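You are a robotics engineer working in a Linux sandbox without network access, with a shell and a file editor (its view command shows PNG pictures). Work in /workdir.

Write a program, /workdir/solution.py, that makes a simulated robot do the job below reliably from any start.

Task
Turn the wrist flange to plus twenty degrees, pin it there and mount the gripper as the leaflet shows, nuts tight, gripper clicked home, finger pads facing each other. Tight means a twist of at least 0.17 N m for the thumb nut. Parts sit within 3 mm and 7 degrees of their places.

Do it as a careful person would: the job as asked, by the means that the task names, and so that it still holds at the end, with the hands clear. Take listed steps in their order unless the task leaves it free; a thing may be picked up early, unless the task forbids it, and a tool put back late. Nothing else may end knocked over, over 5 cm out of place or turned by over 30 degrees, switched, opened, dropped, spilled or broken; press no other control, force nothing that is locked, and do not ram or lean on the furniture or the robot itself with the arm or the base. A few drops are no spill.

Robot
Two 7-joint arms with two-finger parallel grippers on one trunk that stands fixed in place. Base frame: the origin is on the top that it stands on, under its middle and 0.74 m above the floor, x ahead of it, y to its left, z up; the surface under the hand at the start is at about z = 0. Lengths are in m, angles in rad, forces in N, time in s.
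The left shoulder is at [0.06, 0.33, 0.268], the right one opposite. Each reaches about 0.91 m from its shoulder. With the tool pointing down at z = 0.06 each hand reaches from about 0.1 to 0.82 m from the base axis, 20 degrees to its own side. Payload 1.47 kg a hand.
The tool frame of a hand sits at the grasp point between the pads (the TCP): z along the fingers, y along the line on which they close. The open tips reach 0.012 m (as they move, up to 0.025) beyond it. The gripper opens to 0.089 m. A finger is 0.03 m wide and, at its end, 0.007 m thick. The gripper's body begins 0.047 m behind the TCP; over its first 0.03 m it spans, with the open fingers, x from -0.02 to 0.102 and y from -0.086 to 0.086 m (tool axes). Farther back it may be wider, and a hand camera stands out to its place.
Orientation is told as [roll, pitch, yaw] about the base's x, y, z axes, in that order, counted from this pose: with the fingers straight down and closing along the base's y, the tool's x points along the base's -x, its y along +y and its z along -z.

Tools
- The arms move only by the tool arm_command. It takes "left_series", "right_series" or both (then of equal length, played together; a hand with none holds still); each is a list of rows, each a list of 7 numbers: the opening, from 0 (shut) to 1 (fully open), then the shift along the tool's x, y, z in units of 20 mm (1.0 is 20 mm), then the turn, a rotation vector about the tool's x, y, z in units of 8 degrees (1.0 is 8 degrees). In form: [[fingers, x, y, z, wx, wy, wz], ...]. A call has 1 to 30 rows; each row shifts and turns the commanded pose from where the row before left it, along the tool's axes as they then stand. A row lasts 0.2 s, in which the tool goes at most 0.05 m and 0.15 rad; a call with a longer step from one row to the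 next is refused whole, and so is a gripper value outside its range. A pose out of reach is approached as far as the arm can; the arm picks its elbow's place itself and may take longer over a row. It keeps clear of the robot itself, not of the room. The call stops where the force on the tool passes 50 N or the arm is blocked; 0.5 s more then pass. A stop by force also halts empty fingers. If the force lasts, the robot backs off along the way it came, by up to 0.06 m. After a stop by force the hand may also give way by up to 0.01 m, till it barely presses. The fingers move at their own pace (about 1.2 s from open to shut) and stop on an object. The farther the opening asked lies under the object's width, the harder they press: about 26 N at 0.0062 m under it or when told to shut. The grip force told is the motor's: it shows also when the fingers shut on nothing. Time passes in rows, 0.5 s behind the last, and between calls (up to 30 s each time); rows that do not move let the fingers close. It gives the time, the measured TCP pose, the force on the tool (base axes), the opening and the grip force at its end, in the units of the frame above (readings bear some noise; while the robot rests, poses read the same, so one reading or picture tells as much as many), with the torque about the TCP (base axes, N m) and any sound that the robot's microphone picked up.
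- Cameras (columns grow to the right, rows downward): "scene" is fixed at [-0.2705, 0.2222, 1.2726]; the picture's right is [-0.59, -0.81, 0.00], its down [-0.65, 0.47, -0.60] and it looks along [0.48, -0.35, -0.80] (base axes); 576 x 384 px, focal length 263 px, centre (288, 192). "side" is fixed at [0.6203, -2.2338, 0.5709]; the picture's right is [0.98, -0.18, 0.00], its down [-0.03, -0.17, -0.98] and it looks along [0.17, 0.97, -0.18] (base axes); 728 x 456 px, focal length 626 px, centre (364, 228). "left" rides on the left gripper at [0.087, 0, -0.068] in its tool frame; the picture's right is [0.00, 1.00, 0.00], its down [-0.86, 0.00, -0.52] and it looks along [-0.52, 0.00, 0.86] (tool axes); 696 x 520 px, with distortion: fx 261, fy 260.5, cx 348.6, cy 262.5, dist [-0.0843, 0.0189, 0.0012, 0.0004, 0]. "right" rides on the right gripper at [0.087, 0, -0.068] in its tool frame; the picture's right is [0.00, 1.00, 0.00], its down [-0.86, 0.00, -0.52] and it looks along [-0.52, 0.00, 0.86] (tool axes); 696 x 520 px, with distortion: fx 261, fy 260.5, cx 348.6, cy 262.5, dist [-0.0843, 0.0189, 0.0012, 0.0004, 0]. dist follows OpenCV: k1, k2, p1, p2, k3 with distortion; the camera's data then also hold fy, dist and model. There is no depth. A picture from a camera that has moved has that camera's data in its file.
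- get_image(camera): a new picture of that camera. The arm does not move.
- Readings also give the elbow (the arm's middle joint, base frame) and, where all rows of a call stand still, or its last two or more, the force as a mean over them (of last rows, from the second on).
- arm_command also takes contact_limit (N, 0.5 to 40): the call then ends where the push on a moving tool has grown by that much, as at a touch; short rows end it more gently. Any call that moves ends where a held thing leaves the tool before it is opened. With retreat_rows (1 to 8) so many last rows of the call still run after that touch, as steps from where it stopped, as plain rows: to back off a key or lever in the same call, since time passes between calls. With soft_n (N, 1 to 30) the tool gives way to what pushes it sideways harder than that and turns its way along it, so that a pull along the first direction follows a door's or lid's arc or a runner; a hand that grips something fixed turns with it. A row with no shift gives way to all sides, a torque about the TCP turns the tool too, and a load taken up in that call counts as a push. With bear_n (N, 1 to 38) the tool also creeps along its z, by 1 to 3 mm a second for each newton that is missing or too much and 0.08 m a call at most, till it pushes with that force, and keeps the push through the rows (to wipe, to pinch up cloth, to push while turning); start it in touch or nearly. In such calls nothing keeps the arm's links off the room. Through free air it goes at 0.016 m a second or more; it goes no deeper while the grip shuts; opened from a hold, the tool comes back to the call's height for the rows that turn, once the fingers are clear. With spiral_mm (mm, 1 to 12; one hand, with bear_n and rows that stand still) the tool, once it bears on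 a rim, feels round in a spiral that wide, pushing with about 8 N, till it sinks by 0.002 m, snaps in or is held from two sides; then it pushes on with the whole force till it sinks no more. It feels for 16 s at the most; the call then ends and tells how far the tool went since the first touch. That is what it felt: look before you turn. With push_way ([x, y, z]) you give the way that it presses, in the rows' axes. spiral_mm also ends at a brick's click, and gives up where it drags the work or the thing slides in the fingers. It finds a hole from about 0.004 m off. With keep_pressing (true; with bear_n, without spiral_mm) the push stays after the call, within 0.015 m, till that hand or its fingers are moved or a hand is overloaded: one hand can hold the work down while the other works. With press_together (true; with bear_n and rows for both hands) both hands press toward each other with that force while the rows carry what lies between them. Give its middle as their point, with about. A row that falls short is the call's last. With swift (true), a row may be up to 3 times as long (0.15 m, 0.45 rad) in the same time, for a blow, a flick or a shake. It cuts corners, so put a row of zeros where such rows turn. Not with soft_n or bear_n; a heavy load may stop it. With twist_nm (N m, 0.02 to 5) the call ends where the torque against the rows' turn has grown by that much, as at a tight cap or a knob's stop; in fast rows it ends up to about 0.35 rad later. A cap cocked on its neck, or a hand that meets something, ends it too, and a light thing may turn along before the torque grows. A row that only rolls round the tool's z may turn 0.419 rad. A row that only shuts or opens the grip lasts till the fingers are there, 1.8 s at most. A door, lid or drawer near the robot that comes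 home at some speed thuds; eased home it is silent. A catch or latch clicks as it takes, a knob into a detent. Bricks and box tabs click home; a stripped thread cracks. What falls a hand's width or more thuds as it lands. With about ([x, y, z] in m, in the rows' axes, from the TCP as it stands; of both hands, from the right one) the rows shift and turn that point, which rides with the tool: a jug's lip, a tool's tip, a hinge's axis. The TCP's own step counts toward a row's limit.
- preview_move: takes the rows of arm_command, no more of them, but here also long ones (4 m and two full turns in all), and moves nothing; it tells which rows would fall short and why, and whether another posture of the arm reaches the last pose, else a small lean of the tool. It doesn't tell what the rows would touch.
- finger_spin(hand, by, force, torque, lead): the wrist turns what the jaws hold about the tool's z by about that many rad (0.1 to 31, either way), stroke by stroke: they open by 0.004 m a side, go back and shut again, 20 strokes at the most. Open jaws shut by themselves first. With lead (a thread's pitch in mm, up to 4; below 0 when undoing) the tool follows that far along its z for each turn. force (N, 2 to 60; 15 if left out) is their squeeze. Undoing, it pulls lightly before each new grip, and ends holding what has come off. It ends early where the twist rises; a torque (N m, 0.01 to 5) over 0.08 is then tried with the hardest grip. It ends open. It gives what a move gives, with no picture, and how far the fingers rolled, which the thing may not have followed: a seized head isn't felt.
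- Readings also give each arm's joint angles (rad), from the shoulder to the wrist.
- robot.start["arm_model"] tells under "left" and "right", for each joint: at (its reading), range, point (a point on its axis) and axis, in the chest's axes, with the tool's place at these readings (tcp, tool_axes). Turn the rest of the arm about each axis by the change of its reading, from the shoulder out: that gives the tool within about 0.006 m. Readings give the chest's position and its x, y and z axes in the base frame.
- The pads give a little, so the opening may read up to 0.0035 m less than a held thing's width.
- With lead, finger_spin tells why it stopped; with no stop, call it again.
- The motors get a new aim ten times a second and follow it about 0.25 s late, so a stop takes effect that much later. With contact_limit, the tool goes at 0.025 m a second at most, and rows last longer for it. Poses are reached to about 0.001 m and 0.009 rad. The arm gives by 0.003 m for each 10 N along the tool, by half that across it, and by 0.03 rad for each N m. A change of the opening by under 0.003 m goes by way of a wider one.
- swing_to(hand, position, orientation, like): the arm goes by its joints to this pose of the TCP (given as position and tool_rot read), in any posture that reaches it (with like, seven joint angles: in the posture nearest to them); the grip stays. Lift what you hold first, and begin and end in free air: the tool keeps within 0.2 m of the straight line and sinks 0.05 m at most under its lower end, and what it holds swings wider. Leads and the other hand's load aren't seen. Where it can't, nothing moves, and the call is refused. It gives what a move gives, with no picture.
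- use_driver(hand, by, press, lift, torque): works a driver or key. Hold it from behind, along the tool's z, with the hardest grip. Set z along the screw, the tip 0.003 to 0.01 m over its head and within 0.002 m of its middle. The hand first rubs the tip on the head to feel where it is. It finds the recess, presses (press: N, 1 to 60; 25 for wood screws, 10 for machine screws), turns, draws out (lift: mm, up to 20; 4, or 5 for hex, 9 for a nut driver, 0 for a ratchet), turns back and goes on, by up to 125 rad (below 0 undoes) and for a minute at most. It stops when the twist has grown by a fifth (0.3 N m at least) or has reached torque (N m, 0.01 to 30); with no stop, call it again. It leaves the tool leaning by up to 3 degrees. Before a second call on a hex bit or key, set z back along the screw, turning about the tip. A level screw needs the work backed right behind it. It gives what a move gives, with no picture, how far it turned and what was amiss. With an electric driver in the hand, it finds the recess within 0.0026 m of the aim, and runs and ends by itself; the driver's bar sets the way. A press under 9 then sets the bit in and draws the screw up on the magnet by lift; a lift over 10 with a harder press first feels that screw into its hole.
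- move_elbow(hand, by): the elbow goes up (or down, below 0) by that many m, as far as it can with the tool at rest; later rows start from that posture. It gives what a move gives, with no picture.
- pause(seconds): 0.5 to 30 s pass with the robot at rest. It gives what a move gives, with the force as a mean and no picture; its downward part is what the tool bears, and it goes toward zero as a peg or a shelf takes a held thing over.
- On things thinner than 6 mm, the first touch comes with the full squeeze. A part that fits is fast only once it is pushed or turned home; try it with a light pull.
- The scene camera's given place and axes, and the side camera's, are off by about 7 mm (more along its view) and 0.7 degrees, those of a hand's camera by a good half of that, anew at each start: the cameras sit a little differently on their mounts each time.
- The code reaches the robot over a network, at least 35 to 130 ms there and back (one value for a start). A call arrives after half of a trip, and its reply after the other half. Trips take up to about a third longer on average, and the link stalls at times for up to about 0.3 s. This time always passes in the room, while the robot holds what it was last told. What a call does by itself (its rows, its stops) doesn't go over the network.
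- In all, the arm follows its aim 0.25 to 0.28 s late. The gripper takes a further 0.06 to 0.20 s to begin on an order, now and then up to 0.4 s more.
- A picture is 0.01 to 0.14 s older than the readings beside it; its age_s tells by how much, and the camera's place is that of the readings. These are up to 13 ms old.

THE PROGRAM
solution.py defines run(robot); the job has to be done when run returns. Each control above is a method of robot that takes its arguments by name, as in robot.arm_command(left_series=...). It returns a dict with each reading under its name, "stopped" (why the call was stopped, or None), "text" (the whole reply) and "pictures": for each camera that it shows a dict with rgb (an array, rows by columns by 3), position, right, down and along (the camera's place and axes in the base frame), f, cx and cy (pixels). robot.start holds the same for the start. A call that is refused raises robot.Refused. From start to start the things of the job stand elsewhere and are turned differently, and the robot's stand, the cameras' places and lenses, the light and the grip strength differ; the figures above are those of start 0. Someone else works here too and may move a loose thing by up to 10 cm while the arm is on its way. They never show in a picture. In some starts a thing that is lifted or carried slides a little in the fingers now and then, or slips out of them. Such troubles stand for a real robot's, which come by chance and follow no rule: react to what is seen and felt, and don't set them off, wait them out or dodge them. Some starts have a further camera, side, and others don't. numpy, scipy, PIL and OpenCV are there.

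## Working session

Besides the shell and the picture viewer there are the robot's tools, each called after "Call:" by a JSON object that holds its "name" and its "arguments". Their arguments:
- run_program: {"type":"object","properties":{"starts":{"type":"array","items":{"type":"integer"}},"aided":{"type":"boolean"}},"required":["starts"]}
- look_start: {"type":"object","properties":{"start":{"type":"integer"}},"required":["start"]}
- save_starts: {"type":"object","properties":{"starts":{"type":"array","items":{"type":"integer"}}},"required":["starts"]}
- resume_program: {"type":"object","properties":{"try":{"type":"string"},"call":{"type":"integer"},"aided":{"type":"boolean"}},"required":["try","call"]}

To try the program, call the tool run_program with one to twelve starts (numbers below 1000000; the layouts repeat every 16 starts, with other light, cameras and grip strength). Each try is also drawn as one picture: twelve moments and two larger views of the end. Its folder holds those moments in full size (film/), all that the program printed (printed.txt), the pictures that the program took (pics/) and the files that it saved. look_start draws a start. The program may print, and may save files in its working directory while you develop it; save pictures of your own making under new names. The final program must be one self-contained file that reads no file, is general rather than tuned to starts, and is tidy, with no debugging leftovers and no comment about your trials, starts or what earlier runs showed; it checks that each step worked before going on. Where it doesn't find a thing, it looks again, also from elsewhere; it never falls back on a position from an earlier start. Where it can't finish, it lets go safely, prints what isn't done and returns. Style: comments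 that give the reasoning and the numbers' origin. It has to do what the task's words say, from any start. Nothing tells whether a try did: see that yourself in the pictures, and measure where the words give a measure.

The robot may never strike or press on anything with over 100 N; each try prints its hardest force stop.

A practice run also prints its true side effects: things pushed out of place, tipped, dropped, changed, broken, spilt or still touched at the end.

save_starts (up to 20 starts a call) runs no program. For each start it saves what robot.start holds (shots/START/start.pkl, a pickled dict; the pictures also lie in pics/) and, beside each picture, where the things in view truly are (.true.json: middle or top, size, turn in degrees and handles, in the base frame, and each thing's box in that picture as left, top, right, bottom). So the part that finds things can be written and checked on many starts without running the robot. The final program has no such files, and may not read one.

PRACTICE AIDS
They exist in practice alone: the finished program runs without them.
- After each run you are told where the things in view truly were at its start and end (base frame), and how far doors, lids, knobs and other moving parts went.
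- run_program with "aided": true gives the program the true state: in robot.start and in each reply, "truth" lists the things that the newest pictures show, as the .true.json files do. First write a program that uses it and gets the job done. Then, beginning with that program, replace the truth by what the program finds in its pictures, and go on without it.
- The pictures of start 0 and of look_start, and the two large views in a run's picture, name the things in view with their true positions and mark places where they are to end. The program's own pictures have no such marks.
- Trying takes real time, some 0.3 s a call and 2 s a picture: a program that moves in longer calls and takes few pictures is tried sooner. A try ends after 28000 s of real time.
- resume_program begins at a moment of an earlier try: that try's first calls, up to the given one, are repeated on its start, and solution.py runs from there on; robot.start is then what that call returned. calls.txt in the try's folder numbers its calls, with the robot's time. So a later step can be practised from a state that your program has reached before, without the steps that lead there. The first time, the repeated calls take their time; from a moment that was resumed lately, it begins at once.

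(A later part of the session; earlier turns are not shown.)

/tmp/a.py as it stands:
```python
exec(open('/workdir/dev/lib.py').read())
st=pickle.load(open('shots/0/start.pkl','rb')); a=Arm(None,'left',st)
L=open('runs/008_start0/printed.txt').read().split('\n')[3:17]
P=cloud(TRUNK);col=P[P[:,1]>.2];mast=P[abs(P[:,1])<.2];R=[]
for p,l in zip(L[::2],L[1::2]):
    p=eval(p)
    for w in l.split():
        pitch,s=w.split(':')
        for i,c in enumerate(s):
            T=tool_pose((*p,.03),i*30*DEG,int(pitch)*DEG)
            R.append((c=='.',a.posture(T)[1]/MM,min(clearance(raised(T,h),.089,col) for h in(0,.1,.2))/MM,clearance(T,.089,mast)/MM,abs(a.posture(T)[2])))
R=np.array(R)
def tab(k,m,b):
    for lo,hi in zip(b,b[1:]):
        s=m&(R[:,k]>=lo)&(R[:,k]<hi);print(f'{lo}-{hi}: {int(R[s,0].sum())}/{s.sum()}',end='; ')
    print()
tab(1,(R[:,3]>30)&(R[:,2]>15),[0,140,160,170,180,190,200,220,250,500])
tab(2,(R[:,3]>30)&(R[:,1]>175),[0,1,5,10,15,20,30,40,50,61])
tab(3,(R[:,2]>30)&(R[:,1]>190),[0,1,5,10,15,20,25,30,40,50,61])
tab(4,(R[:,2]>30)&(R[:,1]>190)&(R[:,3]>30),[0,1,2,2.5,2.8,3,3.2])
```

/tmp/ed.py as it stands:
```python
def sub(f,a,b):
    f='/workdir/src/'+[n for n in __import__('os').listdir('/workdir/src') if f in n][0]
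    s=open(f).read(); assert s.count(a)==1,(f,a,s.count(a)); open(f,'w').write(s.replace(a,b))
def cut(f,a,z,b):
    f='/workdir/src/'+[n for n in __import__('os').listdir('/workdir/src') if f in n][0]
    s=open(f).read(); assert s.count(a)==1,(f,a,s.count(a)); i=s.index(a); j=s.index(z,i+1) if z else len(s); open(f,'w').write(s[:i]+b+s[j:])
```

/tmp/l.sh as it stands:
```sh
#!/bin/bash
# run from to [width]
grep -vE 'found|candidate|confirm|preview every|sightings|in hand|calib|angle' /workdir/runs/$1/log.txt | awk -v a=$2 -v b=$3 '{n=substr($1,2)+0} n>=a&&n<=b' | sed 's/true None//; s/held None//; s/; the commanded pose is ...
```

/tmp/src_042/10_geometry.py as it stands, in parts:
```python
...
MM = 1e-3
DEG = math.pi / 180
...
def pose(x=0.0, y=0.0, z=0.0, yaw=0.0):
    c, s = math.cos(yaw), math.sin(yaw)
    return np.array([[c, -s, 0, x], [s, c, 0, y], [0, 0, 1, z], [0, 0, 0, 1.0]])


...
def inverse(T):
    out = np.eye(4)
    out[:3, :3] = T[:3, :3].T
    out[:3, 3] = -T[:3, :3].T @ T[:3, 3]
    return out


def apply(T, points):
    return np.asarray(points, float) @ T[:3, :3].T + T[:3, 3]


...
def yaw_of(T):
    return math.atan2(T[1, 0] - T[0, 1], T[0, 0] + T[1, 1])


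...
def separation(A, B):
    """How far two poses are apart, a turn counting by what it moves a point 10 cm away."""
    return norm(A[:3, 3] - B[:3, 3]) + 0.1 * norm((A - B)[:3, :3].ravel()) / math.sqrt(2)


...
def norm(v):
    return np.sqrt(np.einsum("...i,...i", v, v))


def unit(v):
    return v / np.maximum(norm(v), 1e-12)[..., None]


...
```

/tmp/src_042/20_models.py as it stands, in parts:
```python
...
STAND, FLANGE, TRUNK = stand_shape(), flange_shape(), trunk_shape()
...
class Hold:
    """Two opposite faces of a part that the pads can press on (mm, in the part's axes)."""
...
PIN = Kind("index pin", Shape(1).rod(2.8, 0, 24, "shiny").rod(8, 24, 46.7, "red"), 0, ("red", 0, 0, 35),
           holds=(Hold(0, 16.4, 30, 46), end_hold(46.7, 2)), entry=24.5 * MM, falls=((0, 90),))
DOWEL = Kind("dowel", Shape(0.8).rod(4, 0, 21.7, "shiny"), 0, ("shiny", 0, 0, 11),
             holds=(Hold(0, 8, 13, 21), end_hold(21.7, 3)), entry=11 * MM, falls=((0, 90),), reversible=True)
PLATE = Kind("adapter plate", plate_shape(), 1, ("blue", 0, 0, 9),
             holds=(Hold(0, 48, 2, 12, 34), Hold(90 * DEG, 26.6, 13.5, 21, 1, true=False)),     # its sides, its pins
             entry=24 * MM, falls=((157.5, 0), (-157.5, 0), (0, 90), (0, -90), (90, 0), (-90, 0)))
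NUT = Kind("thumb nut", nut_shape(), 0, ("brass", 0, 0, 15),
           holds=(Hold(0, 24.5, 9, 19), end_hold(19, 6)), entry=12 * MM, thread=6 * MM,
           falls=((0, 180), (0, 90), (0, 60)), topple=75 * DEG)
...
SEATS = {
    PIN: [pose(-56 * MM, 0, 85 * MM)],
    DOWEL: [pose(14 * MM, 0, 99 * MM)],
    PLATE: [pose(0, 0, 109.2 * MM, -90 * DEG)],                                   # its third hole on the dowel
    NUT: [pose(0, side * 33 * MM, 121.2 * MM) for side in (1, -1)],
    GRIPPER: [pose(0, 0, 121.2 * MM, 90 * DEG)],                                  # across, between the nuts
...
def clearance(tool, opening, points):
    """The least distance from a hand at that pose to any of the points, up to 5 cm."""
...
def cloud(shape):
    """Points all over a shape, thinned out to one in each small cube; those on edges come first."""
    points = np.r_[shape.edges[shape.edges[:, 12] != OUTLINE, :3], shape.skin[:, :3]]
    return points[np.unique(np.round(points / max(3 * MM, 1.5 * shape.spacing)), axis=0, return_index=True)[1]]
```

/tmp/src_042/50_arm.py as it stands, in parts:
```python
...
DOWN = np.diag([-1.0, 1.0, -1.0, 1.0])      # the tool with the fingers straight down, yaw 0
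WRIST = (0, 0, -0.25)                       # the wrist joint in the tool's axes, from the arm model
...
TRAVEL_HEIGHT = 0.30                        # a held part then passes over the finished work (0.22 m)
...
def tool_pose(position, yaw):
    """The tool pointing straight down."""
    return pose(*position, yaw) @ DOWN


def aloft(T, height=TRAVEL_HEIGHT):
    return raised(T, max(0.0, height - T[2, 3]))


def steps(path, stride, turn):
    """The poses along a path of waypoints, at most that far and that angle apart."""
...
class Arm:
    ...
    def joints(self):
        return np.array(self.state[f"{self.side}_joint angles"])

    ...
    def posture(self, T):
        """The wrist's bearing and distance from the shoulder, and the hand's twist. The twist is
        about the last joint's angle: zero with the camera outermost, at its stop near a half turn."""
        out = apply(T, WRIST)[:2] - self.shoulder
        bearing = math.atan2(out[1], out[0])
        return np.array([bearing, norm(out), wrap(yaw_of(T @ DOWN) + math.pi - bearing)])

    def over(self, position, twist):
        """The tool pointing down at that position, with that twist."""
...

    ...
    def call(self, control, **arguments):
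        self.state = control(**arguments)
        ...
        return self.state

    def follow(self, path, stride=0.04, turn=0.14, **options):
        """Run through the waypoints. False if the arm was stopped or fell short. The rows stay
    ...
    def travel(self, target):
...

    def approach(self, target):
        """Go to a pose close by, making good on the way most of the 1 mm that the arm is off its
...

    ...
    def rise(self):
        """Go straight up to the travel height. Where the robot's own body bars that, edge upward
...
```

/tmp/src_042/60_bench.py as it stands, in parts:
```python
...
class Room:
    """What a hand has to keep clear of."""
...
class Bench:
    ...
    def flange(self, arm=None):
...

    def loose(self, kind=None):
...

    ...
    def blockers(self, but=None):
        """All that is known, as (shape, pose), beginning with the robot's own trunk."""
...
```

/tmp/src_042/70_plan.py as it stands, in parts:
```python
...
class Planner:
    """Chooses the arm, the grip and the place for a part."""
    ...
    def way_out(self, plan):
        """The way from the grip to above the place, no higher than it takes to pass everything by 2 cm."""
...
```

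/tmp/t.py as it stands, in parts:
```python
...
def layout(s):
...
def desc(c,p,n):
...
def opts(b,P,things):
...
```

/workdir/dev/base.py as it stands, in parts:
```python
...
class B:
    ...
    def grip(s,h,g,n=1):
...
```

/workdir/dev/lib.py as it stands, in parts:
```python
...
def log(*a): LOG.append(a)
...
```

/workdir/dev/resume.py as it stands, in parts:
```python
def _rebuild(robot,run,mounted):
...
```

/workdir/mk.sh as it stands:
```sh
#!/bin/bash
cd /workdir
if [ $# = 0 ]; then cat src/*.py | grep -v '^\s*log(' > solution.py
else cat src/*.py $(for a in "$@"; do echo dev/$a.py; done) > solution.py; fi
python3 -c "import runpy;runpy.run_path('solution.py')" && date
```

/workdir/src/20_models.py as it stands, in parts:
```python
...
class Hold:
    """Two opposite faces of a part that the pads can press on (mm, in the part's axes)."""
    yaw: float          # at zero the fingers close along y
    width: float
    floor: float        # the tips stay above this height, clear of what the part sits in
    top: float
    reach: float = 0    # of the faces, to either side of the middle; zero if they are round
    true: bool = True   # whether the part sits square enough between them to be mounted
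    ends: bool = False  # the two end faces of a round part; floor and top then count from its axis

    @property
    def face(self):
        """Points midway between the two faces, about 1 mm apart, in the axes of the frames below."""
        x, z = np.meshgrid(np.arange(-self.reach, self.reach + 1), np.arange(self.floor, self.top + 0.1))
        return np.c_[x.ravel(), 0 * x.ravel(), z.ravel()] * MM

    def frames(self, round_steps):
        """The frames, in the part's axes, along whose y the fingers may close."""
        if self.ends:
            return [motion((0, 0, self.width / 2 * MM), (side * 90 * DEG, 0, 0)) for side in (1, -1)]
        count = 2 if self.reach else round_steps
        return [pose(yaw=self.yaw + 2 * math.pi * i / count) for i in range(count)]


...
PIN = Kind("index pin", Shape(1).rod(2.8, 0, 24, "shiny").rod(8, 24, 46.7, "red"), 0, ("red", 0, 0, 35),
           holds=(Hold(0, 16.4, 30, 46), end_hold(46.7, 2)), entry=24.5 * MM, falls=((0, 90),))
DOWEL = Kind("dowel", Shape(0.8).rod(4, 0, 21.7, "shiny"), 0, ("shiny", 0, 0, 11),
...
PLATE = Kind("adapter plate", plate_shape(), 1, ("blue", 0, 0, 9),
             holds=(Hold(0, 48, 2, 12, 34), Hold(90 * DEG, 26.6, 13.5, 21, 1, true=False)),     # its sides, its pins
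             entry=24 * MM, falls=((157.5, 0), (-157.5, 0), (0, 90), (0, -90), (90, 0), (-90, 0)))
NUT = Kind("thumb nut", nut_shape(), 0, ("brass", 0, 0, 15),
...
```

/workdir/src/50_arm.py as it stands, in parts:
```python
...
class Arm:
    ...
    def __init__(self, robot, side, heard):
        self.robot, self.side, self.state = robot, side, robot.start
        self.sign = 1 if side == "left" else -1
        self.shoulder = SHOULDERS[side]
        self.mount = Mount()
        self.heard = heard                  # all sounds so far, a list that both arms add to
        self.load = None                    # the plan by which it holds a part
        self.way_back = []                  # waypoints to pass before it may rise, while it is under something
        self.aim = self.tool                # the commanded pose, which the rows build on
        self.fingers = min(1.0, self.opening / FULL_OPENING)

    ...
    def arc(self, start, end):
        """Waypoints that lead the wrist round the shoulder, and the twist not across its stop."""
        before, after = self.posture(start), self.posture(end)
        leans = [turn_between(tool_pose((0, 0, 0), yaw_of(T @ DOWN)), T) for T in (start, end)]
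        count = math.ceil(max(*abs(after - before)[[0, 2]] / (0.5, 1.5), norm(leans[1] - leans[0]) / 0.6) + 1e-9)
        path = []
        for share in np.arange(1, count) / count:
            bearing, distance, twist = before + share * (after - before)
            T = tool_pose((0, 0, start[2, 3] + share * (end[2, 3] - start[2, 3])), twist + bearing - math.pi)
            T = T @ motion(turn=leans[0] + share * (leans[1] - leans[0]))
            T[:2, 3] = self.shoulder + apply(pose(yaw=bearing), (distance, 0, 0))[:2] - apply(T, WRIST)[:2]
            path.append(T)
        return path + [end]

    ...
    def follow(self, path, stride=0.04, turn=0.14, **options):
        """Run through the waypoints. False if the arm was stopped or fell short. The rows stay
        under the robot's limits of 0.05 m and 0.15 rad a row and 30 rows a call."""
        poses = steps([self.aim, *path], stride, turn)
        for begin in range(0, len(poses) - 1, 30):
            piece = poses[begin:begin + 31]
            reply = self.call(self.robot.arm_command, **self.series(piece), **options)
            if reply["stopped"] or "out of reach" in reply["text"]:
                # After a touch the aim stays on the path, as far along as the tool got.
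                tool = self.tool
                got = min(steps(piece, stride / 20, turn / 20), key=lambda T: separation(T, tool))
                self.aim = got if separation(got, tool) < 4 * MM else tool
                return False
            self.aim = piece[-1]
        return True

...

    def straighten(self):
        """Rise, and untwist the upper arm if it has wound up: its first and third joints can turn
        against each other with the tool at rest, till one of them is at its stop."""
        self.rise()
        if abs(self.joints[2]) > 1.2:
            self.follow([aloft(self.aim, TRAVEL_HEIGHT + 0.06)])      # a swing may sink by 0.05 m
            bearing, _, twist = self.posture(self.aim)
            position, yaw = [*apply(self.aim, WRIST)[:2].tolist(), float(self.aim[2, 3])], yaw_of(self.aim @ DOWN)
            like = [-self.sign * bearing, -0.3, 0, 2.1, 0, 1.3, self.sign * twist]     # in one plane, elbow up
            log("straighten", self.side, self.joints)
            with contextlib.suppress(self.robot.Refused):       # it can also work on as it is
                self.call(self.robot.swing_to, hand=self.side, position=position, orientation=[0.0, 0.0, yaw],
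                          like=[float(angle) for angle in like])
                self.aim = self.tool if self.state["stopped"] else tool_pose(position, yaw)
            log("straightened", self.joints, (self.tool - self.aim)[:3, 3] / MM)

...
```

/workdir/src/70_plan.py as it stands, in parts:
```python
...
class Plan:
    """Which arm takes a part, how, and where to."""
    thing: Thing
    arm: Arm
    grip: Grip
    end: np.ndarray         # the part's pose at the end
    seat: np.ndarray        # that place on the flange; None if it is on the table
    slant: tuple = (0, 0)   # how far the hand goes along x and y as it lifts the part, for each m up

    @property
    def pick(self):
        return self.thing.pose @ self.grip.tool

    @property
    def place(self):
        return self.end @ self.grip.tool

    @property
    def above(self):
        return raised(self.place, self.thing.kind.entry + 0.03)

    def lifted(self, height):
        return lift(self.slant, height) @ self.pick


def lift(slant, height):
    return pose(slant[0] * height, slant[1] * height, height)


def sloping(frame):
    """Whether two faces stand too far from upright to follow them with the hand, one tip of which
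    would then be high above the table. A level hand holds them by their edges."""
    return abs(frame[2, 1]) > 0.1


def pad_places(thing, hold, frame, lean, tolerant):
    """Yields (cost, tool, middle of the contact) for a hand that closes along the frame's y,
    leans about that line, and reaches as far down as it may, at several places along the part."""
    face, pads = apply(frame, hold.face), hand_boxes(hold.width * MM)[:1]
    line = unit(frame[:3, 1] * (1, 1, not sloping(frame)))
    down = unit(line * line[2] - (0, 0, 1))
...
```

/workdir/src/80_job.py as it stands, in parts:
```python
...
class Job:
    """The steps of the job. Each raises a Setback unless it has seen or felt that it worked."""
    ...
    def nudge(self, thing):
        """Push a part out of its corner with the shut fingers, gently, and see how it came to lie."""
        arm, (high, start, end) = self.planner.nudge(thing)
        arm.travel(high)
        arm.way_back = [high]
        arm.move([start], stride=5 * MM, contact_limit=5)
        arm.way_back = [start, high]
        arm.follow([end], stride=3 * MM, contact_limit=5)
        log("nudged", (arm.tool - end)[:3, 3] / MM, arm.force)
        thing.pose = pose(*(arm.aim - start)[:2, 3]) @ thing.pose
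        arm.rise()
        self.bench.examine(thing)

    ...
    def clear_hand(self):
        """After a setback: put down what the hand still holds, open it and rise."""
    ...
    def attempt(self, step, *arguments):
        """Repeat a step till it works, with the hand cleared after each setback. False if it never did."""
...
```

```bash
cd /workdir; for r in 017_start43 023_start59 035_start75 043_start1611; do echo $r; grep -E "plan gripper finger|found gripper finger" runs/$r/log.txt | cut -c1-160 | head -5; done; grep -n "confirm gripper finger" runs/043_start1611/log.txt | cut -c1-130| head -24; grep -n "^\[52[0-9]" runs/043_start1611/log.txt | cut -c1-230; grep -B8 -A3 "upper arm leant" runs/043*/log.txt | cut -c1-250
```

```text
017_start43
[45 104s v17] found gripper finger [ 263.39 -420.19    0.  ] [0. 0. 1.] true None
[45 104s v17] found gripper finger [123.03 -32.13   0.  ] [0. 0. 1.] true None
[229 845s v43] plan gripper finger 9 right 1.82 twist -0.52 -0.64 lean 0.08 0.08 open 30.0 0.33 True
[252 889s v47] plan gripper finger 19 right 9.44 twist 0.79 0.1 lean 7.5 7.5 open 33.85 1.29 False
[279 956s v52] plan gripper finger 4 right 2.55 twist 0.11 2.56 lean 0.08 0.08 open 30.0 0.33 True
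023_start59
[41 73s v17] found gripper finger [ 263.44 -421.58    0.  ] true None
[41 73s v17] found gripper finger [122.37 -32.78   0.  ] true None
[217 720s v43] plan gripper finger 7 right 1.81 twist -0.39 -0.63 lean 0.08 0.08 open 30.0 0.33 True
[249 790s v55] plan gripper finger 7 right 2.65 twist -0.33 -0.51 lean 15.0 15.0 open 30.0 0.34 True
[272 852s v59] plan gripper finger 15 left 13.58 twist -1.25 -1.99 lean 45.0 45.0 open 34.42 4.72 False
035_start75
[41 74s v17] found gripper finger [ 264.15 -420.65    0.  ] true None
[41 74s v17] found gripper finger [122.92 -32.     0.  ] true None
[251 780s v56] plan gripper finger 8 right 1.8 twist -0.46 -0.63 lean 0.08 0.08 open 30.0 0.31 True (0, 0)
[275 838s v60] plan gripper finger 23 left 12.9 twist -1.24 -1.98 lean 45.0 45.0 open 34.42 3.47 False (0, 0)
[301 890s v65] plan gripper finger 15 left 2.1 twist 0.13 1.51 lean 0.08 0.08 open 30.0 0.31 True (0, 0)
043_start1611
[41 74s v17] found gripper finger [ 263.32 -421.25    0.  ] true [ 0.   0.  -0.3] y-1 t0
[41 74s v17] found gripper finger [123.02 -33.     0.  ] true [-0.3  1.3 -0.3] y-0 t0
[457 1293s v111] plan gripper finger 8 right 1.79 twist -0.47 -0.63 lean 0.08 0.08 open 30.0 0.31 True (0, 0)
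[498 1378s v124] plan gripper finger 14 right 1.93 twist -0.52 -0.63 lean 0.08 0.08 open 30.0 0.31 True (0, 0)
[522 1450s v128] plan gripper finger 19 left 13.58 twist -1.26 -1.99 lean 45.0 45.0 open 34.42 4.72 False (0, 0)
43:[81 174s v24] confirm gripper finger [-0.31  0.48] 0.45 0.78 1 true [-0.   0.8 -0.3] y-1 t0
58:[111 223s v33] confirm gripper finger [0.12 0.22] -0.32 0.84 1 true [-0.1 -0.2 -0.3] y-1 t0
59:[111 223s v33] confirm gripper finger [ 0.61 -0.66] 0.91 0.79 1 true [-0.6  1.5 -0.3] y-2 t0
73:[125 266s v37] confirm gripper finger [-0.76  0.07] -5.03 0.75 5 true [ 0.1  1.4 -0.3] y3 t0
103:[179 366s v50] confirm gripper finger [0.07 0.2 ] -0.45 0.83 1 true [-0.2 -0.4 -0.3] y-0 t0
104:[179 366s v50] confirm gripper finger [0.5  0.05] 5.01 0.8 1 true [-0.3  1.4 -0.3] y-2 t0
129:[216 482s v58] confirm gripper finger [-0.35 -0.15] -0.13 0.83 1 true [ 0.2 -0.3 -0.3] y-0 t0
141:[247 534s v67] confirm gripper finger [0.27 0.09] 0.86 0.85 1 true [-0.1 -0.4 -0.3] y-1 t0
142:[247 534s v67] confirm gripper finger [0.11 0.02] 0.02 0.79 1 true [-0.5  1.3 -0.3] y-2 t0
160:[288 612s v80] confirm gripper finger [ 0.05 -0.38] -1.05 0.84 1 true [-0.1  0.  -0.3] y0 t0
161:[288 612s v80] confirm gripper finger [ 0.1  -0.06] 0.17 0.81 1 true [-0.6  1.4 -0.3] y-2 t0
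170:[303 657s v84] confirm gripper finger [0.44 0.79] -0.38 0.85 1 true [-0.6 -0.8 -0.3] y0 t0
205:[380 964s v100] confirm gripper finger [-0.57 -0.73] 1.03 0.83 1 true [ 0.  -0.  -0.3] y-1 t0
206:[380 964s v100] confirm gripper finger [-0.19 -0.19] -0.16 0.81 1 true [-0.4  1.6 -0.3] y-2 t0
238:[434 1257s v108] confirm gripper finger [0.22 0.27] -1.67 0.8 1 true [-0.2 -0.3 -0.3] y1 t0
256:[461 1299s v112] confirm gripper finger [-0.57 -0.18] 2.41 0.91 1 true [ 0.3 -0.1 -0.3] y-1 t0
257:[463 1301s v113] confirm gripper finger [-0.07  0.49] -0.55 0.89 1 true [ 0.4 -0.6 -0.3] y-1 t0
258:[463 1301s v113] confirm gripper finger [ 0.06 -0.32] 0.85 0.89 1 true [ 0.3 -0.3 -0.3] y-2 t0
265:[488 1344s v121] confirm gripper finger [0.03 0.26] -0.03 0.79 1 true [-0.4  1.3 -0.3] y-2 t0
273:[502 1389s v125] confirm gripper finger [-0.34  0.15] 0.1 0.87 1 true [ 0.7  0.4 -0.3] y-1 t0
274:[504 1391s v126] confirm gripper finger [ 0.21 -0.22] -0.5 0.84 1 true [ 0.4  0.7 -0.3] y-0 t0
275:[504 1391s v126] confirm gripper finger [-0.11 -0.  ] 0.49 0.86 1 true [ 0.6  0.7 -0.3] y-1 t0
289:[525 1458s v129] confirm gripper finger [-0.21  0.26] 0.32 0.86 1 true [-0.2  1.1 -0.3] y-2 t0
290:[527 1460s v130] confirm gripper finger [0.25 0.36] -1.07 0.89 1 true [-0.4  0.7 -0.3] y-1 t0
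284:[520 1426s v128] angle 19.72 [-0.09  0.04] true [19.7]
285:[520 1426s v128] inspect gripper finger [-0.39 -0.44  0.21] -0.64 0.86 true [-0.1 -0.  -0.4] y-1 t0
286:[522 1450s v128] plan gripper finger 19 left 13.58 twist -1.26 -1.99 lean 45.0 45.0 open 34.42 4.72 False (0, 0)
287:[523 1450s v128] preview every row is in reach
288:[525 1458s v129] confirm pin block [1.25 0.04] -0.07 0.82 1 true [-0.5  0.8  0. ] y0 t0
289:[525 1458s v129] confirm gripper finger [-0.21  0.26] 0.32 0.86 1 true [-0.2  1.1 -0.3] y-2 t0
290:[527 1460s v130] confirm gripper finger [0.25 0.36] -1.07 0.89 1 true [-0.4  0.7 -0.3] y-1 t0
291:[527 1460s v130] confirm gripper finger [-0.02 -0.08] 0.64 0.87 1 true [-0.4  0.8 -0.3] y-2 t0
runs/043_start1612/log.txt-[245 499s v68] SETBACK the adapter plate did not come away [ 0.98 -0.71 -1.09  3.   -0.55  1.17  0.61]
runs/043_start1612/log.txt-[247 503s v68] plan adapter plate 60 left 9.46 twist -0.51 1.63 lean 30.0 30.0 open 60.0 2.66 False (0, 0)
runs/043_start1612/log.txt-[248 503s v68] preview every row is in reach
runs/043_start1612/log.txt-[250 511s v69] confirm adapter plate [ 0.97 -0.15] 0.08 0.88 1 true [-0.1  0.   0.5] y0 t0
runs/043_start1612/log.txt-[252 513s v70] confirm adapter plate [-0.49  1.05] -0.02 0.79 1 true [ 0.4 -1.   0.5] y0 t0
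runs/043_start1612/log.txt-[252 513s v70] confirm adapter plate [ 0.32 -0.34] -0.06 0.81 1 true [ 0.  -0.7  0.5] y0 t0
runs/043_start1612/log.txt-[256 519s v70] gripped 27.4 48.2 48.0 [ 0.5 -0.8  0.4] [-0.38 -0.45 -0.54] [ 1.67 -0.5  -0.9   3.05 -0.77  1.09  0.01]
runs/043_start1612/log.txt-[256 519s v70] in hand  [-0.4 -0.7  0.5] y0 t0
runs/043_start1612/log.txt:[258 526s v70]    > arm_command the left upper arm leant on something, up to 21 N
runs/043_start1612/log.txt-[265 540s v70] preview every row is in reach
runs/043_start1612/log.txt-[269 548s v71] preview every row is in reach
runs/043_start1612/log.txt-[272 554s v72] preview every row is in reach
```

```bash
cd /workdir; /tmp/l.sh 043_start1612 232 275 220; for r in 023_start60 035_start76; do grep -A8 "plan adapter plate" runs/$r/log.txt | grep -v "confirm\|in hand\|preview every" | cut -c1-200 | head -5; done; cat > /tmp/x.py <<'E'
import sys; sys.argv=['x','lib']
exec(open('/tmp/t.py').read())
b=layout(12); P=Planner(b)
for k in (PIN,DOWEL):
    for t,seat in zip(b.loose(k),SEATS[k]): t.seat=seat; t.pose=b.flange()@seat
tol,o=opts(b,P,b.loose(PLATE))
for c,p in o[:3]:
    print(desc(c,p,len(o)))
p=o[0][1]
for T in [p.pick]+P.way_out(p):
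    pts=apply(T@inverse(p.grip.tool),cloud(PLATE.shape)); cam=apply(T,[(.109,y,z) for y in (-.015,.015) for z in (-.098,-.061)])
    print(T[:3,3],p.arm.posture(T),'plate r %.0f'%(norm(pts[:,:2]-p.arm.shoulder).min()/MM),'cam r %.0f z %.0f'%(norm(cam[:,:2]-p.arm.shoulder).min()/MM,cam[:,2].mean()/MM),'hand %.0f'%(clearance(T,.048,cloud(TRUNK))/MM))
E
python3 /tmp/x.py
```

```text
[233 482s v66] plan adapter plate 1 right 11.13 twist 0.31 1.39 lean 45.0 45.0 open 60.0 0.95 True
[234 482s v66] preview right hand would fall short: row 8, 9, 10 (row 8: the arm would meet the robot's body; short by 0.032 m and 0.0 rad; another posture of the arm reaches the last
[234 482s v66] plan adapter plate 60 left 9.46 twist -0.51 1.63 lean 30.0 30.0 open 60.0 2.66 False
[235 482s v66] preview left hand would fall short: row 9, 10 (row 9: the arm would meet the robot's body; short by 0.067 m and 0.0 rad; another posture of the arm reaches the last pos
[235 482s v66] plan adapter plate 56 left 9.62 twist 0.15 1.76 lean 30.0 30.0 open 38.6 2.84 False
[244 498s v68] gripped 27.7 28.0 26.6 [-0.1 0.3 0.8] [-0.28 0.27 0.5 ] [ 1. -0.68 -1.12 3.01 -0.56 1.14 0.61]
[245 499s v68] > left hand out of reach, : row 2 (row 2: the arm would meet the robot's body; short by 0.005 m and 0.0 rad)
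[245 499s v68] SETBACK the adapter plate did not come away [ 0.98 -0.71 -1.09 3. -0.55 1.17 0.61]
[247 503s v68] plan adapter plate 60 left 9.46 twist -0.51 1.63 lean 30.0 30.0 open 60.0 2.66 False
[256 519s v70] gripped 27.4 48.2 48.0 [ 0.5 -0.8 0.4] [-0.38 -0.45 -0.54] [ 1.67 -0.5 -0.9 3.05 -0.77 1.09 0.01]
[258 526s v70] > the left upper arm leant on something, up to 21 N
[274 560s v73] examine adapter plate [0.82, 0.48, 0.49, 0.21, 0.24, 0.31, 0.32] [355.42 311.17 0. ] [0. 0. 1.] true [ 0.6 -0.2 0.5] y0 t0
[274 560s v73] SETBACK the adapter plate had to be set down for another grip [ 0.67 -0.31 -0.65 2.83 -0.35 0.59 2.15]
[275 568s v73] plan adapter plate 12 left 3.82 twist 2.15 -0.25 lean 0.08 0.08 open 60.0 0.29 True
[99 195s v27] plan adapter plate 1 right 11.21 twist 0.31 1.39 lean 45.0 45.0 open 60.0 0.95 True (0, 0)
[100 195s v27] preview right hand would fall short: row 6, 7, 8, 9, 10, 11, 12 (row 6: the arm would meet the other arm; short by 0.008 m and 0.017 rad; another posture of the arm rea
[100 195s v27] plan adapter plate 60 left 9.46 twist -0.52 1.63 lean 30.0 30.0 open 60.0 2.66 False (0, 0)
[101 195s v27] preview left hand would fall short: row 9, 10 (row 9: the arm would meet the robot's body; short by 0.066 m and 0.0 rad; another posture of the arm reaches the last pos
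[101 195s v27] plan adapter plate 55 left 9.61 twist 0.14 1.76 lean 30.0 30.0 open 38.6 2.84 False (0, 0)
 plate n60 l c9.4 g2.7 lean 30,30 tw -0.5,1.6 room 21,50 op60 TABLE1.0 h0.0
 plate n60 r c9.6 g2.7 lean 30,30 tw 0.3,1.0 room 21,50 op60 TABLE1.0 h0.0
 plate n60 l c9.6 g2.8 lean 30,30 tw 0.2,1.8 room 22,50 op39 TABLE1.0 h0.0
[0.173 0.268 0.029] [-1.004  0.222 -0.515] plate r 85 cam r 215 z 44 hand 25
[0.173 0.268 0.094] [-1.004  0.222 -0.515] plate r 85 cam r 215 z 109 hand 25
[0.175 0.218 0.181] [-1.096  0.267 -0.422] plate r 98 cam r 261 z 195 hand 50
[0.175 0.218 0.3  ] [-1.096  0.267 -0.422] plate r 98 cam r 261 z 314 hand 50
[0.157 0.232 0.3  ] [-0.706  0.262  0.091] plate r 59 cam r 260 z 314 hand 47
[0.184 0.215 0.3  ] [-0.316  0.256  0.604] plate r 123 cam r 248 z 314 hand 50
[0.264 0.233 0.3  ] [0.074 0.251 1.117] plate r 202 cam r 238 z 314 hand 50
[0.343 0.332 0.3  ] [0.464 0.246 1.63 ] plate r 260 cam r 231 z 314 hand 50
[0.343 0.332 0.083] [0.464 0.246 1.63 ] plate r 260 cam r 231 z 98 hand 50
```

```bash
cd /workdir; cat > /tmp/paths.py <<'E'
import sys; C=sys.argv[1:]; sys.argv=['x','lib']
exec(open('/tmp/t.py').read())
from scipy.spatial import cKDTree
for s in map(int,C):
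    b=layout(s); P=Planner(b)
    for kind,seats in SEATS.items():
        for _ in seats:
            if not b.loose(kind): continue
            tol,o=opts(b,P,b.loose(kind))
            for i,(c,p) in enumerate(o[:6]):
                room=Room(b.blockers(p.thing)); tree=cKDTree(room.bare.points); w=P.way_out(p)
                st=steps(w,.015,.15)
                d=[tree.query(apply(T@inverse(p.grip.tool),cloud(kind.shape)[::3]),distance_upper_bound=.03)[0].min() for T in st]
                h=[clearance(T,p.grip.width,room.bare.points) for T in st]
                if min(d)<.008 or min(h)<.006: print(s,i,desc(c,p,len(o)),'part %.0f @%d hand %.0f @%d of %d'%(min(d)/MM,np.argmin(d),min(h)/MM,np.argmin(h),len(st)),flush=True)
            p=o[0][1]; seat=p.seat if p.seat is not None else [q for q in seats if not any(t.seat is q for t in b.things)][0]; p.thing.seat=seat; p.thing.pose=b.flange()@seat
E
python3 - <<'E'
exec(open('/tmp/ed.py').read())
sub('arm','''"""Waypoints that lead the wrist round the shoulder, and the twist not across its stop."""
''','''"""Waypoints that lead the wrist round the shoulder, and the twist not across its stop. A hand that
        leans inward on the way is taken farther out, so that what it holds does not brush the shoulder."""
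''')
sub('arm','''        path = []
        for share in np.arange(1, count) / count:''','''        path, radii = [], [norm(T[:2, 3] - self.shoulder) for T in (start, end)]
        for share in np.arange(1, count) / count:''')
sub('arm','''            path.append(T)
        return path + [end]''','''            out = T[:2, 3] - self.shoulder
            T[:2, 3] += unit(out) * max(0, min(0.2, np.interp(share, (0, 1), radii)) - norm(out))
            path.append(T)
        return path + [end]''')
sub('models','''entry=24.5 * MM, falls=((0, 90),))''','''entry=24.5 * MM, falls=((0, 90), (0, 180)))''')
sub('models','''             holds=(Hold(0, 48, 2, 12, 34), Hold(90 * DEG, 26.6, 13.5, 21, 1, true=False)),     # its sides, its pins
''','''             holds=(Hold(0, 48, 2, 12, 34),                                 # its sides
                    Hold(90 * DEG, 26.6, 13.5, 21, 1, true=False),          # its pins
                    Hold(0, 12, -24, 24, 40, true=False, ends=True)),       # its faces, if it stands on edge
''')
sub('models','''# the two end faces of a round part; floor and top then count from its axis''','''# its top and bottom faces; floor and top then count from its axis''')
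sub('job','''        arm.travel(high)
        arm.way_back = [high]
''','''        arm.travel(high)
        arm.approach(high)
        arm.way_back = [high]
''')
sub('arm','''        self.aim = self.tool                # the''','''        self.barred = False                 # whether the robot's own body has been in its way
        self.aim = self.tool                # the''')
sub('arm','''                tool = self.tool
                got =''','''                tool = self.tool
                self.barred |= "robot's body" in reply["text"]
                got =''')
cut('arm','    def straighten',None,'''    @property
    def rest(self):
        """A pose out on its own side, where the arm leaves the other one the whole table."""
        return self.over(apply(pose(*self.shoulder, TRAVEL_HEIGHT, self.sign * 58 * DEG), (0.44, 0, 0)), 0)

    def swing(self, target):
        """Go by the joints to an upright pose, with the arm in one plane and the elbow up."""
        bearing, _, twist = self.posture(target)
        like = [-self.sign * bearing, -0.3, 0, 2.1, 0, 1.3, self.sign * twist]
        log("straighten", self.side, self.joints, self.barred)
        with contextlib.suppress(self.robot.Refused):       # the arm then works on as it is
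            reply = self.call(self.robot.swing_to, hand=self.side, position=target[:3, 3].tolist(),
                              orientation=[0.0, 0.0, yaw_of(target @ DOWN)], like=[float(angle) for angle in like])
            self.aim, self.barred = self.tool if reply["stopped"] else target, False
        log("straightened", self.joints, (self.tool - self.aim)[:3, 3] / MM)

    def straighten(self):
        """Rise, and swing the arm free if it has caught on the robot's body or has wound up: its first
        and third joints can turn against each other with the tool at rest, till one is at its stop."""
        self.rise()
        if (self.barred or abs(self.joints[2]) > 1.2) and self.aim[2, 3] > TRAVEL_HEIGHT - 0.02:
            height = TRAVEL_HEIGHT + 0.06       # a swing may sink by 0.05 m
            self.follow([aloft(self.aim, height)])
            upright = tool_pose((*apply(self.aim, WRIST)[:2], height), yaw_of(self.aim @ DOWN))
            self.swing(aloft(self.rest, height) if self.barred else upright)

    def park(self):
        if separation(self.aim, self.rest) > 0.07:
            self.straighten()
            self.travel(self.rest)
''')
E
export OMP_NUM_THREADS=1; (python3 /tmp/paths.py 0 1 2 3 4 5 6 7 > /tmp/o1 &  python3 /tmp/paths.py 8 9 10 11 12 13 14 15 > /tmp/o2; wait); cat /tmp/o1 /tmp/o2
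```

```text
1 0 mb nut n7 l c10.8 g1.5 lean 15,15 tw -2.0,0.0 room 2,10 op37 seat part 16 @0 hand 0 @0 of 26
1 1 mb nut n7 r c11.0 g1.5 lean 15,15 tw 1.7,-0.1 room 2,10 op37 seat part 16 @0 hand 0 @0 of 24
1 2 mb nut n7 l c11.1 g1.5 lean 15,15 tw -2.1,-0.1 room 2,10 op37 seat part 16 @0 hand 4 @0 of 26
1 3 mb nut n7 r c11.2 g1.5 lean 15,15 tw 1.6,0.4 room 2,10 op37 seat part 16 @0 hand 4 @0 of 20
1 4 mb nut n7 l c12.4 g1.7 lean 15,15 tw -1.1,0.2 room 1,10 op37 seat part 16 @2 hand 2 @2 of 21
1 5 mb nut n7 r c13.4 g1.7 lean 15,15 tw 2.6,0.4 room 1,10 op37 seat part 16 @2 hand 2 @2 of 27
10 0 mb nut n25 l c6.9 g1.5 lean 30,30 tw -1.5,0.0 room 7,10 op37 seat part 23 @1 hand 5 @0 of 23
10 1 mb nut n25 r c7.5 g1.5 lean 30,30 tw 2.5,0.7 room 7,10 op37 seat part 23 @1 hand 5 @0 of 27
10 2 mb nut n25 l c7.5 g1.5 lean 30,30 tw 1.9,-2.4 room 9,10 op37 seat part 21 @35 hand 6 @0 of 43
10 3 mb nut n25 r c7.5 g1.5 lean 30,30 tw -0.4,-2.1 room 9,10 op37 seat part 23 @1 hand 6 @0 of 27
10 4 mb nut n25 r c8.0 g1.5 lean 30,30 tw -1.8,-2.1 room 8,10 op37 seat part 23 @1 hand 5 @0 of 22
10 5 mb nut n25 l c8.1 g1.5 lean 30,30 tw 0.5,-2.4 room 8,10 op37 seat part 23 @21 hand 5 @0 of 31
```

```bash
cd /workdir; grep -c "arm_command.*robot's body" runs/035*/log.txt runs/023*/log.txt | tr '\n' ' '; grep -m1 LOST runs/043_start1615/log.txt; grep -m1 "plan index" runs/043_start1615/log.txt; cat > dev/probe.py <<'E'
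def _run(robot):
    run,mounted,kind,side=_CFG
    j=_rebuild(robot,run,mounted); b=j.bench; b.things.remove(max(b.loose(kind),key=lambda t:t.pose[0,3]))
    b.arms.sort(key=lambda a:a.side!=side); j.clear_hand()
    if kind is NUT: Job.spin_nut=lambda *a:True; Job.inspect=lambda *a:0
    print(j.attempt(j.mount,kind))
TRIES=7
_CFG=('043_start1605',3,NUT,'left')
E
./mk.sh debug resume probe
```

```text
runs/035_start49/log.txt:0 runs/035_start58/log.txt:0 runs/035_start66/log.txt:0 runs/035_start68/log.txt:0 runs/035_start69/log.txt:0 runs/035_start72/log.txt:0 runs/035_start75/log.txt:0 runs/035_start76/log.txt:0 runs/035_start79/log.txt:0 runs/035_start80/log.txt:0 runs/023_start52/log.txt:2 runs/023_start55/log.txt:0 runs/023_start56/log.txt:0 runs/023_start57/log.txt:0 runs/023_start59/log.txt:0 runs/023_start60/log.txt:0 runs/023_start61/log.txt:0 runs/023_start63/log.txt:0 runs/023_start64/log.txt:0 runs/023_start67/log.txt:1 [71 138s v21] LOST [([0.223, -0.088, 0.024], 135.0, 180, 0.0)]
[55 110s v19] plan index pin 60 left 3.15 twist -0.12 -0.0 lean 0.08 0.08 open 28.4 0.57 True (0, 0)
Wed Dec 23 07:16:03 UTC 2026
```

```bash
cd /workdir; ls; cat mk.sh; cat dev/probe.py; wc -l src/* solution.py; diff -r src /tmp/src_042 | head -200
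```

```text
dev
mk.sh
pics
runs
shots
solution.py
src
src_v1
start0
v
#!/bin/bash
cd /workdir
if [ $# = 0 ]; then cat src/*.py | grep -v '^\s*log(' > solution.py
else cat src/*.py $(for a in "$@"; do echo dev/$a.py; done) > solution.py; fi
python3 -c "import runpy;runpy.run_path('solution.py')" && date
def _run(robot):
    run,mounted,kind,side=_CFG
    j=_rebuild(robot,run,mounted); b=j.bench; b.things.remove(max(b.loose(kind),key=lambda t:t.pose[0,3]))
    b.arms.sort(key=lambda a:a.side!=side); j.clear_hand()
    if kind is NUT: Job.spin_nut=lambda *a:True; Job.inspect=lambda *a:0
    print(j.attempt(j.mount,kind))
TRIES=7
_CFG=('043_start1605',3,NUT,'left')
    19 src/00_head.py
   213 src/10_geometry.py
   252 src/20_models.py
   168 src/30_view.py
   229 src/40_find.py
   225 src/50_arm.py
   320 src/60_bench.py
   344 src/70_plan.py
   370 src/80_job.py
     5 src/90_run.py
  2219 solution.py
  4364 total
diff -r src/20_models.py /tmp/src_042/20_models.py
97c97
<     ends: bool = False  # its top and bottom faces; floor and top then count from its axis
---
>     ends: bool = False  # the two end faces of a round part; floor and top then count from its axis
162c162
<            holds=(Hold(0, 16.4, 30, 46), end_hold(46.7, 2)), entry=24.5 * MM, falls=((0, 90), (0, 180)))
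---
>            holds=(Hold(0, 16.4, 30, 46), end_hold(46.7, 2)), entry=24.5 * MM, falls=((0, 90),))
166,168c166
<              holds=(Hold(0, 48, 2, 12, 34),                                 # its sides
<                     Hold(90 * DEG, 26.6, 13.5, 21, 1, true=False),          # its pins
<                     Hold(0, 12, -24, 24, 40, true=False, ends=True)),       # its faces, if it stands on edge
---
>              holds=(Hold(0, 48, 2, 12, 34), Hold(90 * DEG, 26.6, 13.5, 21, 1, true=False)),     # its sides, its pins
diff -r src/50_arm.py /tmp/src_042/50_arm.py
49d48
<         self.barred = False                 # whether the robot's own body has been in its way
86,87c85
<         """Waypoints that lead the wrist round the shoulder, and the twist not across its stop. A hand that
<         leans inward on the way is taken farther out, so that what it holds does not brush the shoulder."""
---
>         """Waypoints that lead the wrist round the shoulder, and the twist not across its stop."""
91c89
<         path, radii = [], [norm(T[:2, 3] - self.shoulder) for T in (start, end)]
---
>         path = []
97,98d94
<             out = T[:2, 3] - self.shoulder
<             T[:2, 3] += unit(out) * max(0, min(0.2, np.interp(share, (0, 1), radii)) - norm(out))
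137d132
<                 self.barred |= "robot's body" in reply["text"]
196,211d190
<     @property
<     def rest(self):
<         """A pose out on its own side, where the arm leaves the other one the whole table."""
<         return self.over(apply(pose(*self.shoulder, TRAVEL_HEIGHT, self.sign * 58 * DEG), (0.44, 0, 0)), 0)
< 
<     def swing(self, target):
<         """Go by the joints to an upright pose, with the arm in one plane and the elbow up."""
<         bearing, _, twist = self.posture(target)
<         like = [-self.sign * bearing, -0.3, 0, 2.1, 0, 1.3, self.sign * twist]
<         log("straighten", self.side, self.joints, self.barred)
<         with contextlib.suppress(self.robot.Refused):       # the arm then works on as it is
<             reply = self.call(self.robot.swing_to, hand=self.side, position=target[:3, 3].tolist(),
<                               orientation=[0.0, 0.0, yaw_of(target @ DOWN)], like=[float(angle) for angle in like])
<             self.aim, self.barred = self.tool if reply["stopped"] else target, False
<         log("straightened", self.joints, (self.tool - self.aim)[:3, 3] / MM)
< 
213,214c192,193
<         """Rise, and swing the arm free if it has caught on the robot's body or has wound up: its first
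<         and third joints can turn against each other with the tool at rest, till one is at its stop."""
---
>         """Rise, and untwist the upper arm if it has wound up: its first and third joints can turn
>         against each other with the tool at rest, till one of them is at its stop."""
216,220c195,205
<         if (self.barred or abs(self.joints[2]) > 1.2) and self.aim[2, 3] > TRAVEL_HEIGHT - 0.02:
<             height = TRAVEL_HEIGHT + 0.06       # a swing may sink by 0.05 m
<             self.follow([aloft(self.aim, height)])
<             upright = tool_pose((*apply(self.aim, WRIST)[:2], height), yaw_of(self.aim @ DOWN))
<             self.swing(aloft(self.rest, height) if self.barred else upright)
---
>         if abs(self.joints[2]) > 1.2:
>             self.follow([aloft(self.aim, TRAVEL_HEIGHT + 0.06)])      # a swing may sink by 0.05 m
>             bearing, _, twist = self.posture(self.aim)
>             position, yaw = [*apply(self.aim, WRIST)[:2].tolist(), float(self.aim[2, 3])], yaw_of(self.aim @ DOWN)
>             like = [-self.sign * bearing, -0.3, 0, 2.1, 0, 1.3, self.sign * twist]     # in one plane, elbow up
>             log("straighten", self.side, self.joints)
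>             with contextlib.suppress(self.robot.Refused):       # it can also work on as it is
>                 self.call(self.robot.swing_to, hand=self.side, position=position, orientation=[0.0, 0.0, yaw],
>                           like=[float(angle) for angle in like])
>                 self.aim = self.tool if self.state["stopped"] else tool_pose(position, yaw)
>             log("straightened", self.joints, (self.tool - self.aim)[:3, 3] / MM)
223c208,210
<         if separation(self.aim, self.rest) > 0.07:
---
>         """Go out to its own side, where the arm leaves the other one the whole table."""
>         rest = self.over(apply(pose(*self.shoulder, TRAVEL_HEIGHT, self.sign * 58 * DEG), (0.44, 0, 0)), 0)
>         if separation(self.aim, rest) > 0.07:
225c212
<             self.travel(self.rest)
---
>             self.travel(rest)
diff -r src/80_job.py /tmp/src_042/80_job.py
129d128
<         arm.approach(high)
```

Call:
{"name": "resume_program", "arguments": {"try": "043_start1605", "call": 220, "aided": true}}

```text
start 1605: the program ran to its end; ended at 616 s after 60 calls; force stops 0; side effects: none; picture: runs/044_start1605/film.png
truly, at the start (base frame, m): index pin middle [0.368, 0.178, 0.024], turned 86.0 degrees; dowel middle [0.271, 0.183, 0.033], turned -96.0 degrees; adapter plate middle [0.34, 0.317, 0.011], turned 94.0 degrees; gripper finger middle [0.27, -0.199, 0.024], turned 169.0 degrees; gripper finger middle [0.402, -0.113, 0.024], turned 164.0 degrees; thumb nut middle [0.083, 0.063, 0.01], turned 11.0 degrees; thumb nut middle [0.12, 0.11, 0.01], turned 159.0 degrees; air gripper middle [0.362, 0.059, 0.03], turned -61.0 degrees; wrist flange middle [0.227, 0.06, 0.102], turned to -0.0 degrees (shut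 -45.0, open 45.0); leaflet middle [0.546, 0.096, 0.133], turned -92.0 degrees; pin block middle [0.274, 0.203, 0.015], turned -96.0 degrees
truly, at the end (base frame, m): index pin middle [0.177, 0.041, 0.109], turned 65.0 degrees; dowel middle [0.243, 0.065, 0.11], turned -8.0 degrees; adapter plate middle [0.229, 0.06, 0.12], turned -71.0 degrees; gripper finger middle [0.27, -0.199, 0.024], turned 169.0 degrees; gripper finger middle [0.402, -0.113, 0.024], turned 164.0 degrees; thumb nut middle [0.241, 0.029, 0.137], turned 85.0 degrees; air gripper middle [0.362, 0.059, 0.03], turned -61.0 degrees; wrist flange middle [0.227, 0.059, 0.102], turned to 19.3 degrees (shut -45.0, open 45.0); pin block middle [0.274, 0.203, 0.015], turned -96.0 degrees; leaflet middle [0.546, 0.096, 0.133], turned -92.0 degrees
truly, parts that move: wrist flange turns from -45 (shut) to 45 (open) degrees: -0 at the start, -0 to 20.5 on the way, 19.3 at the end
True
```

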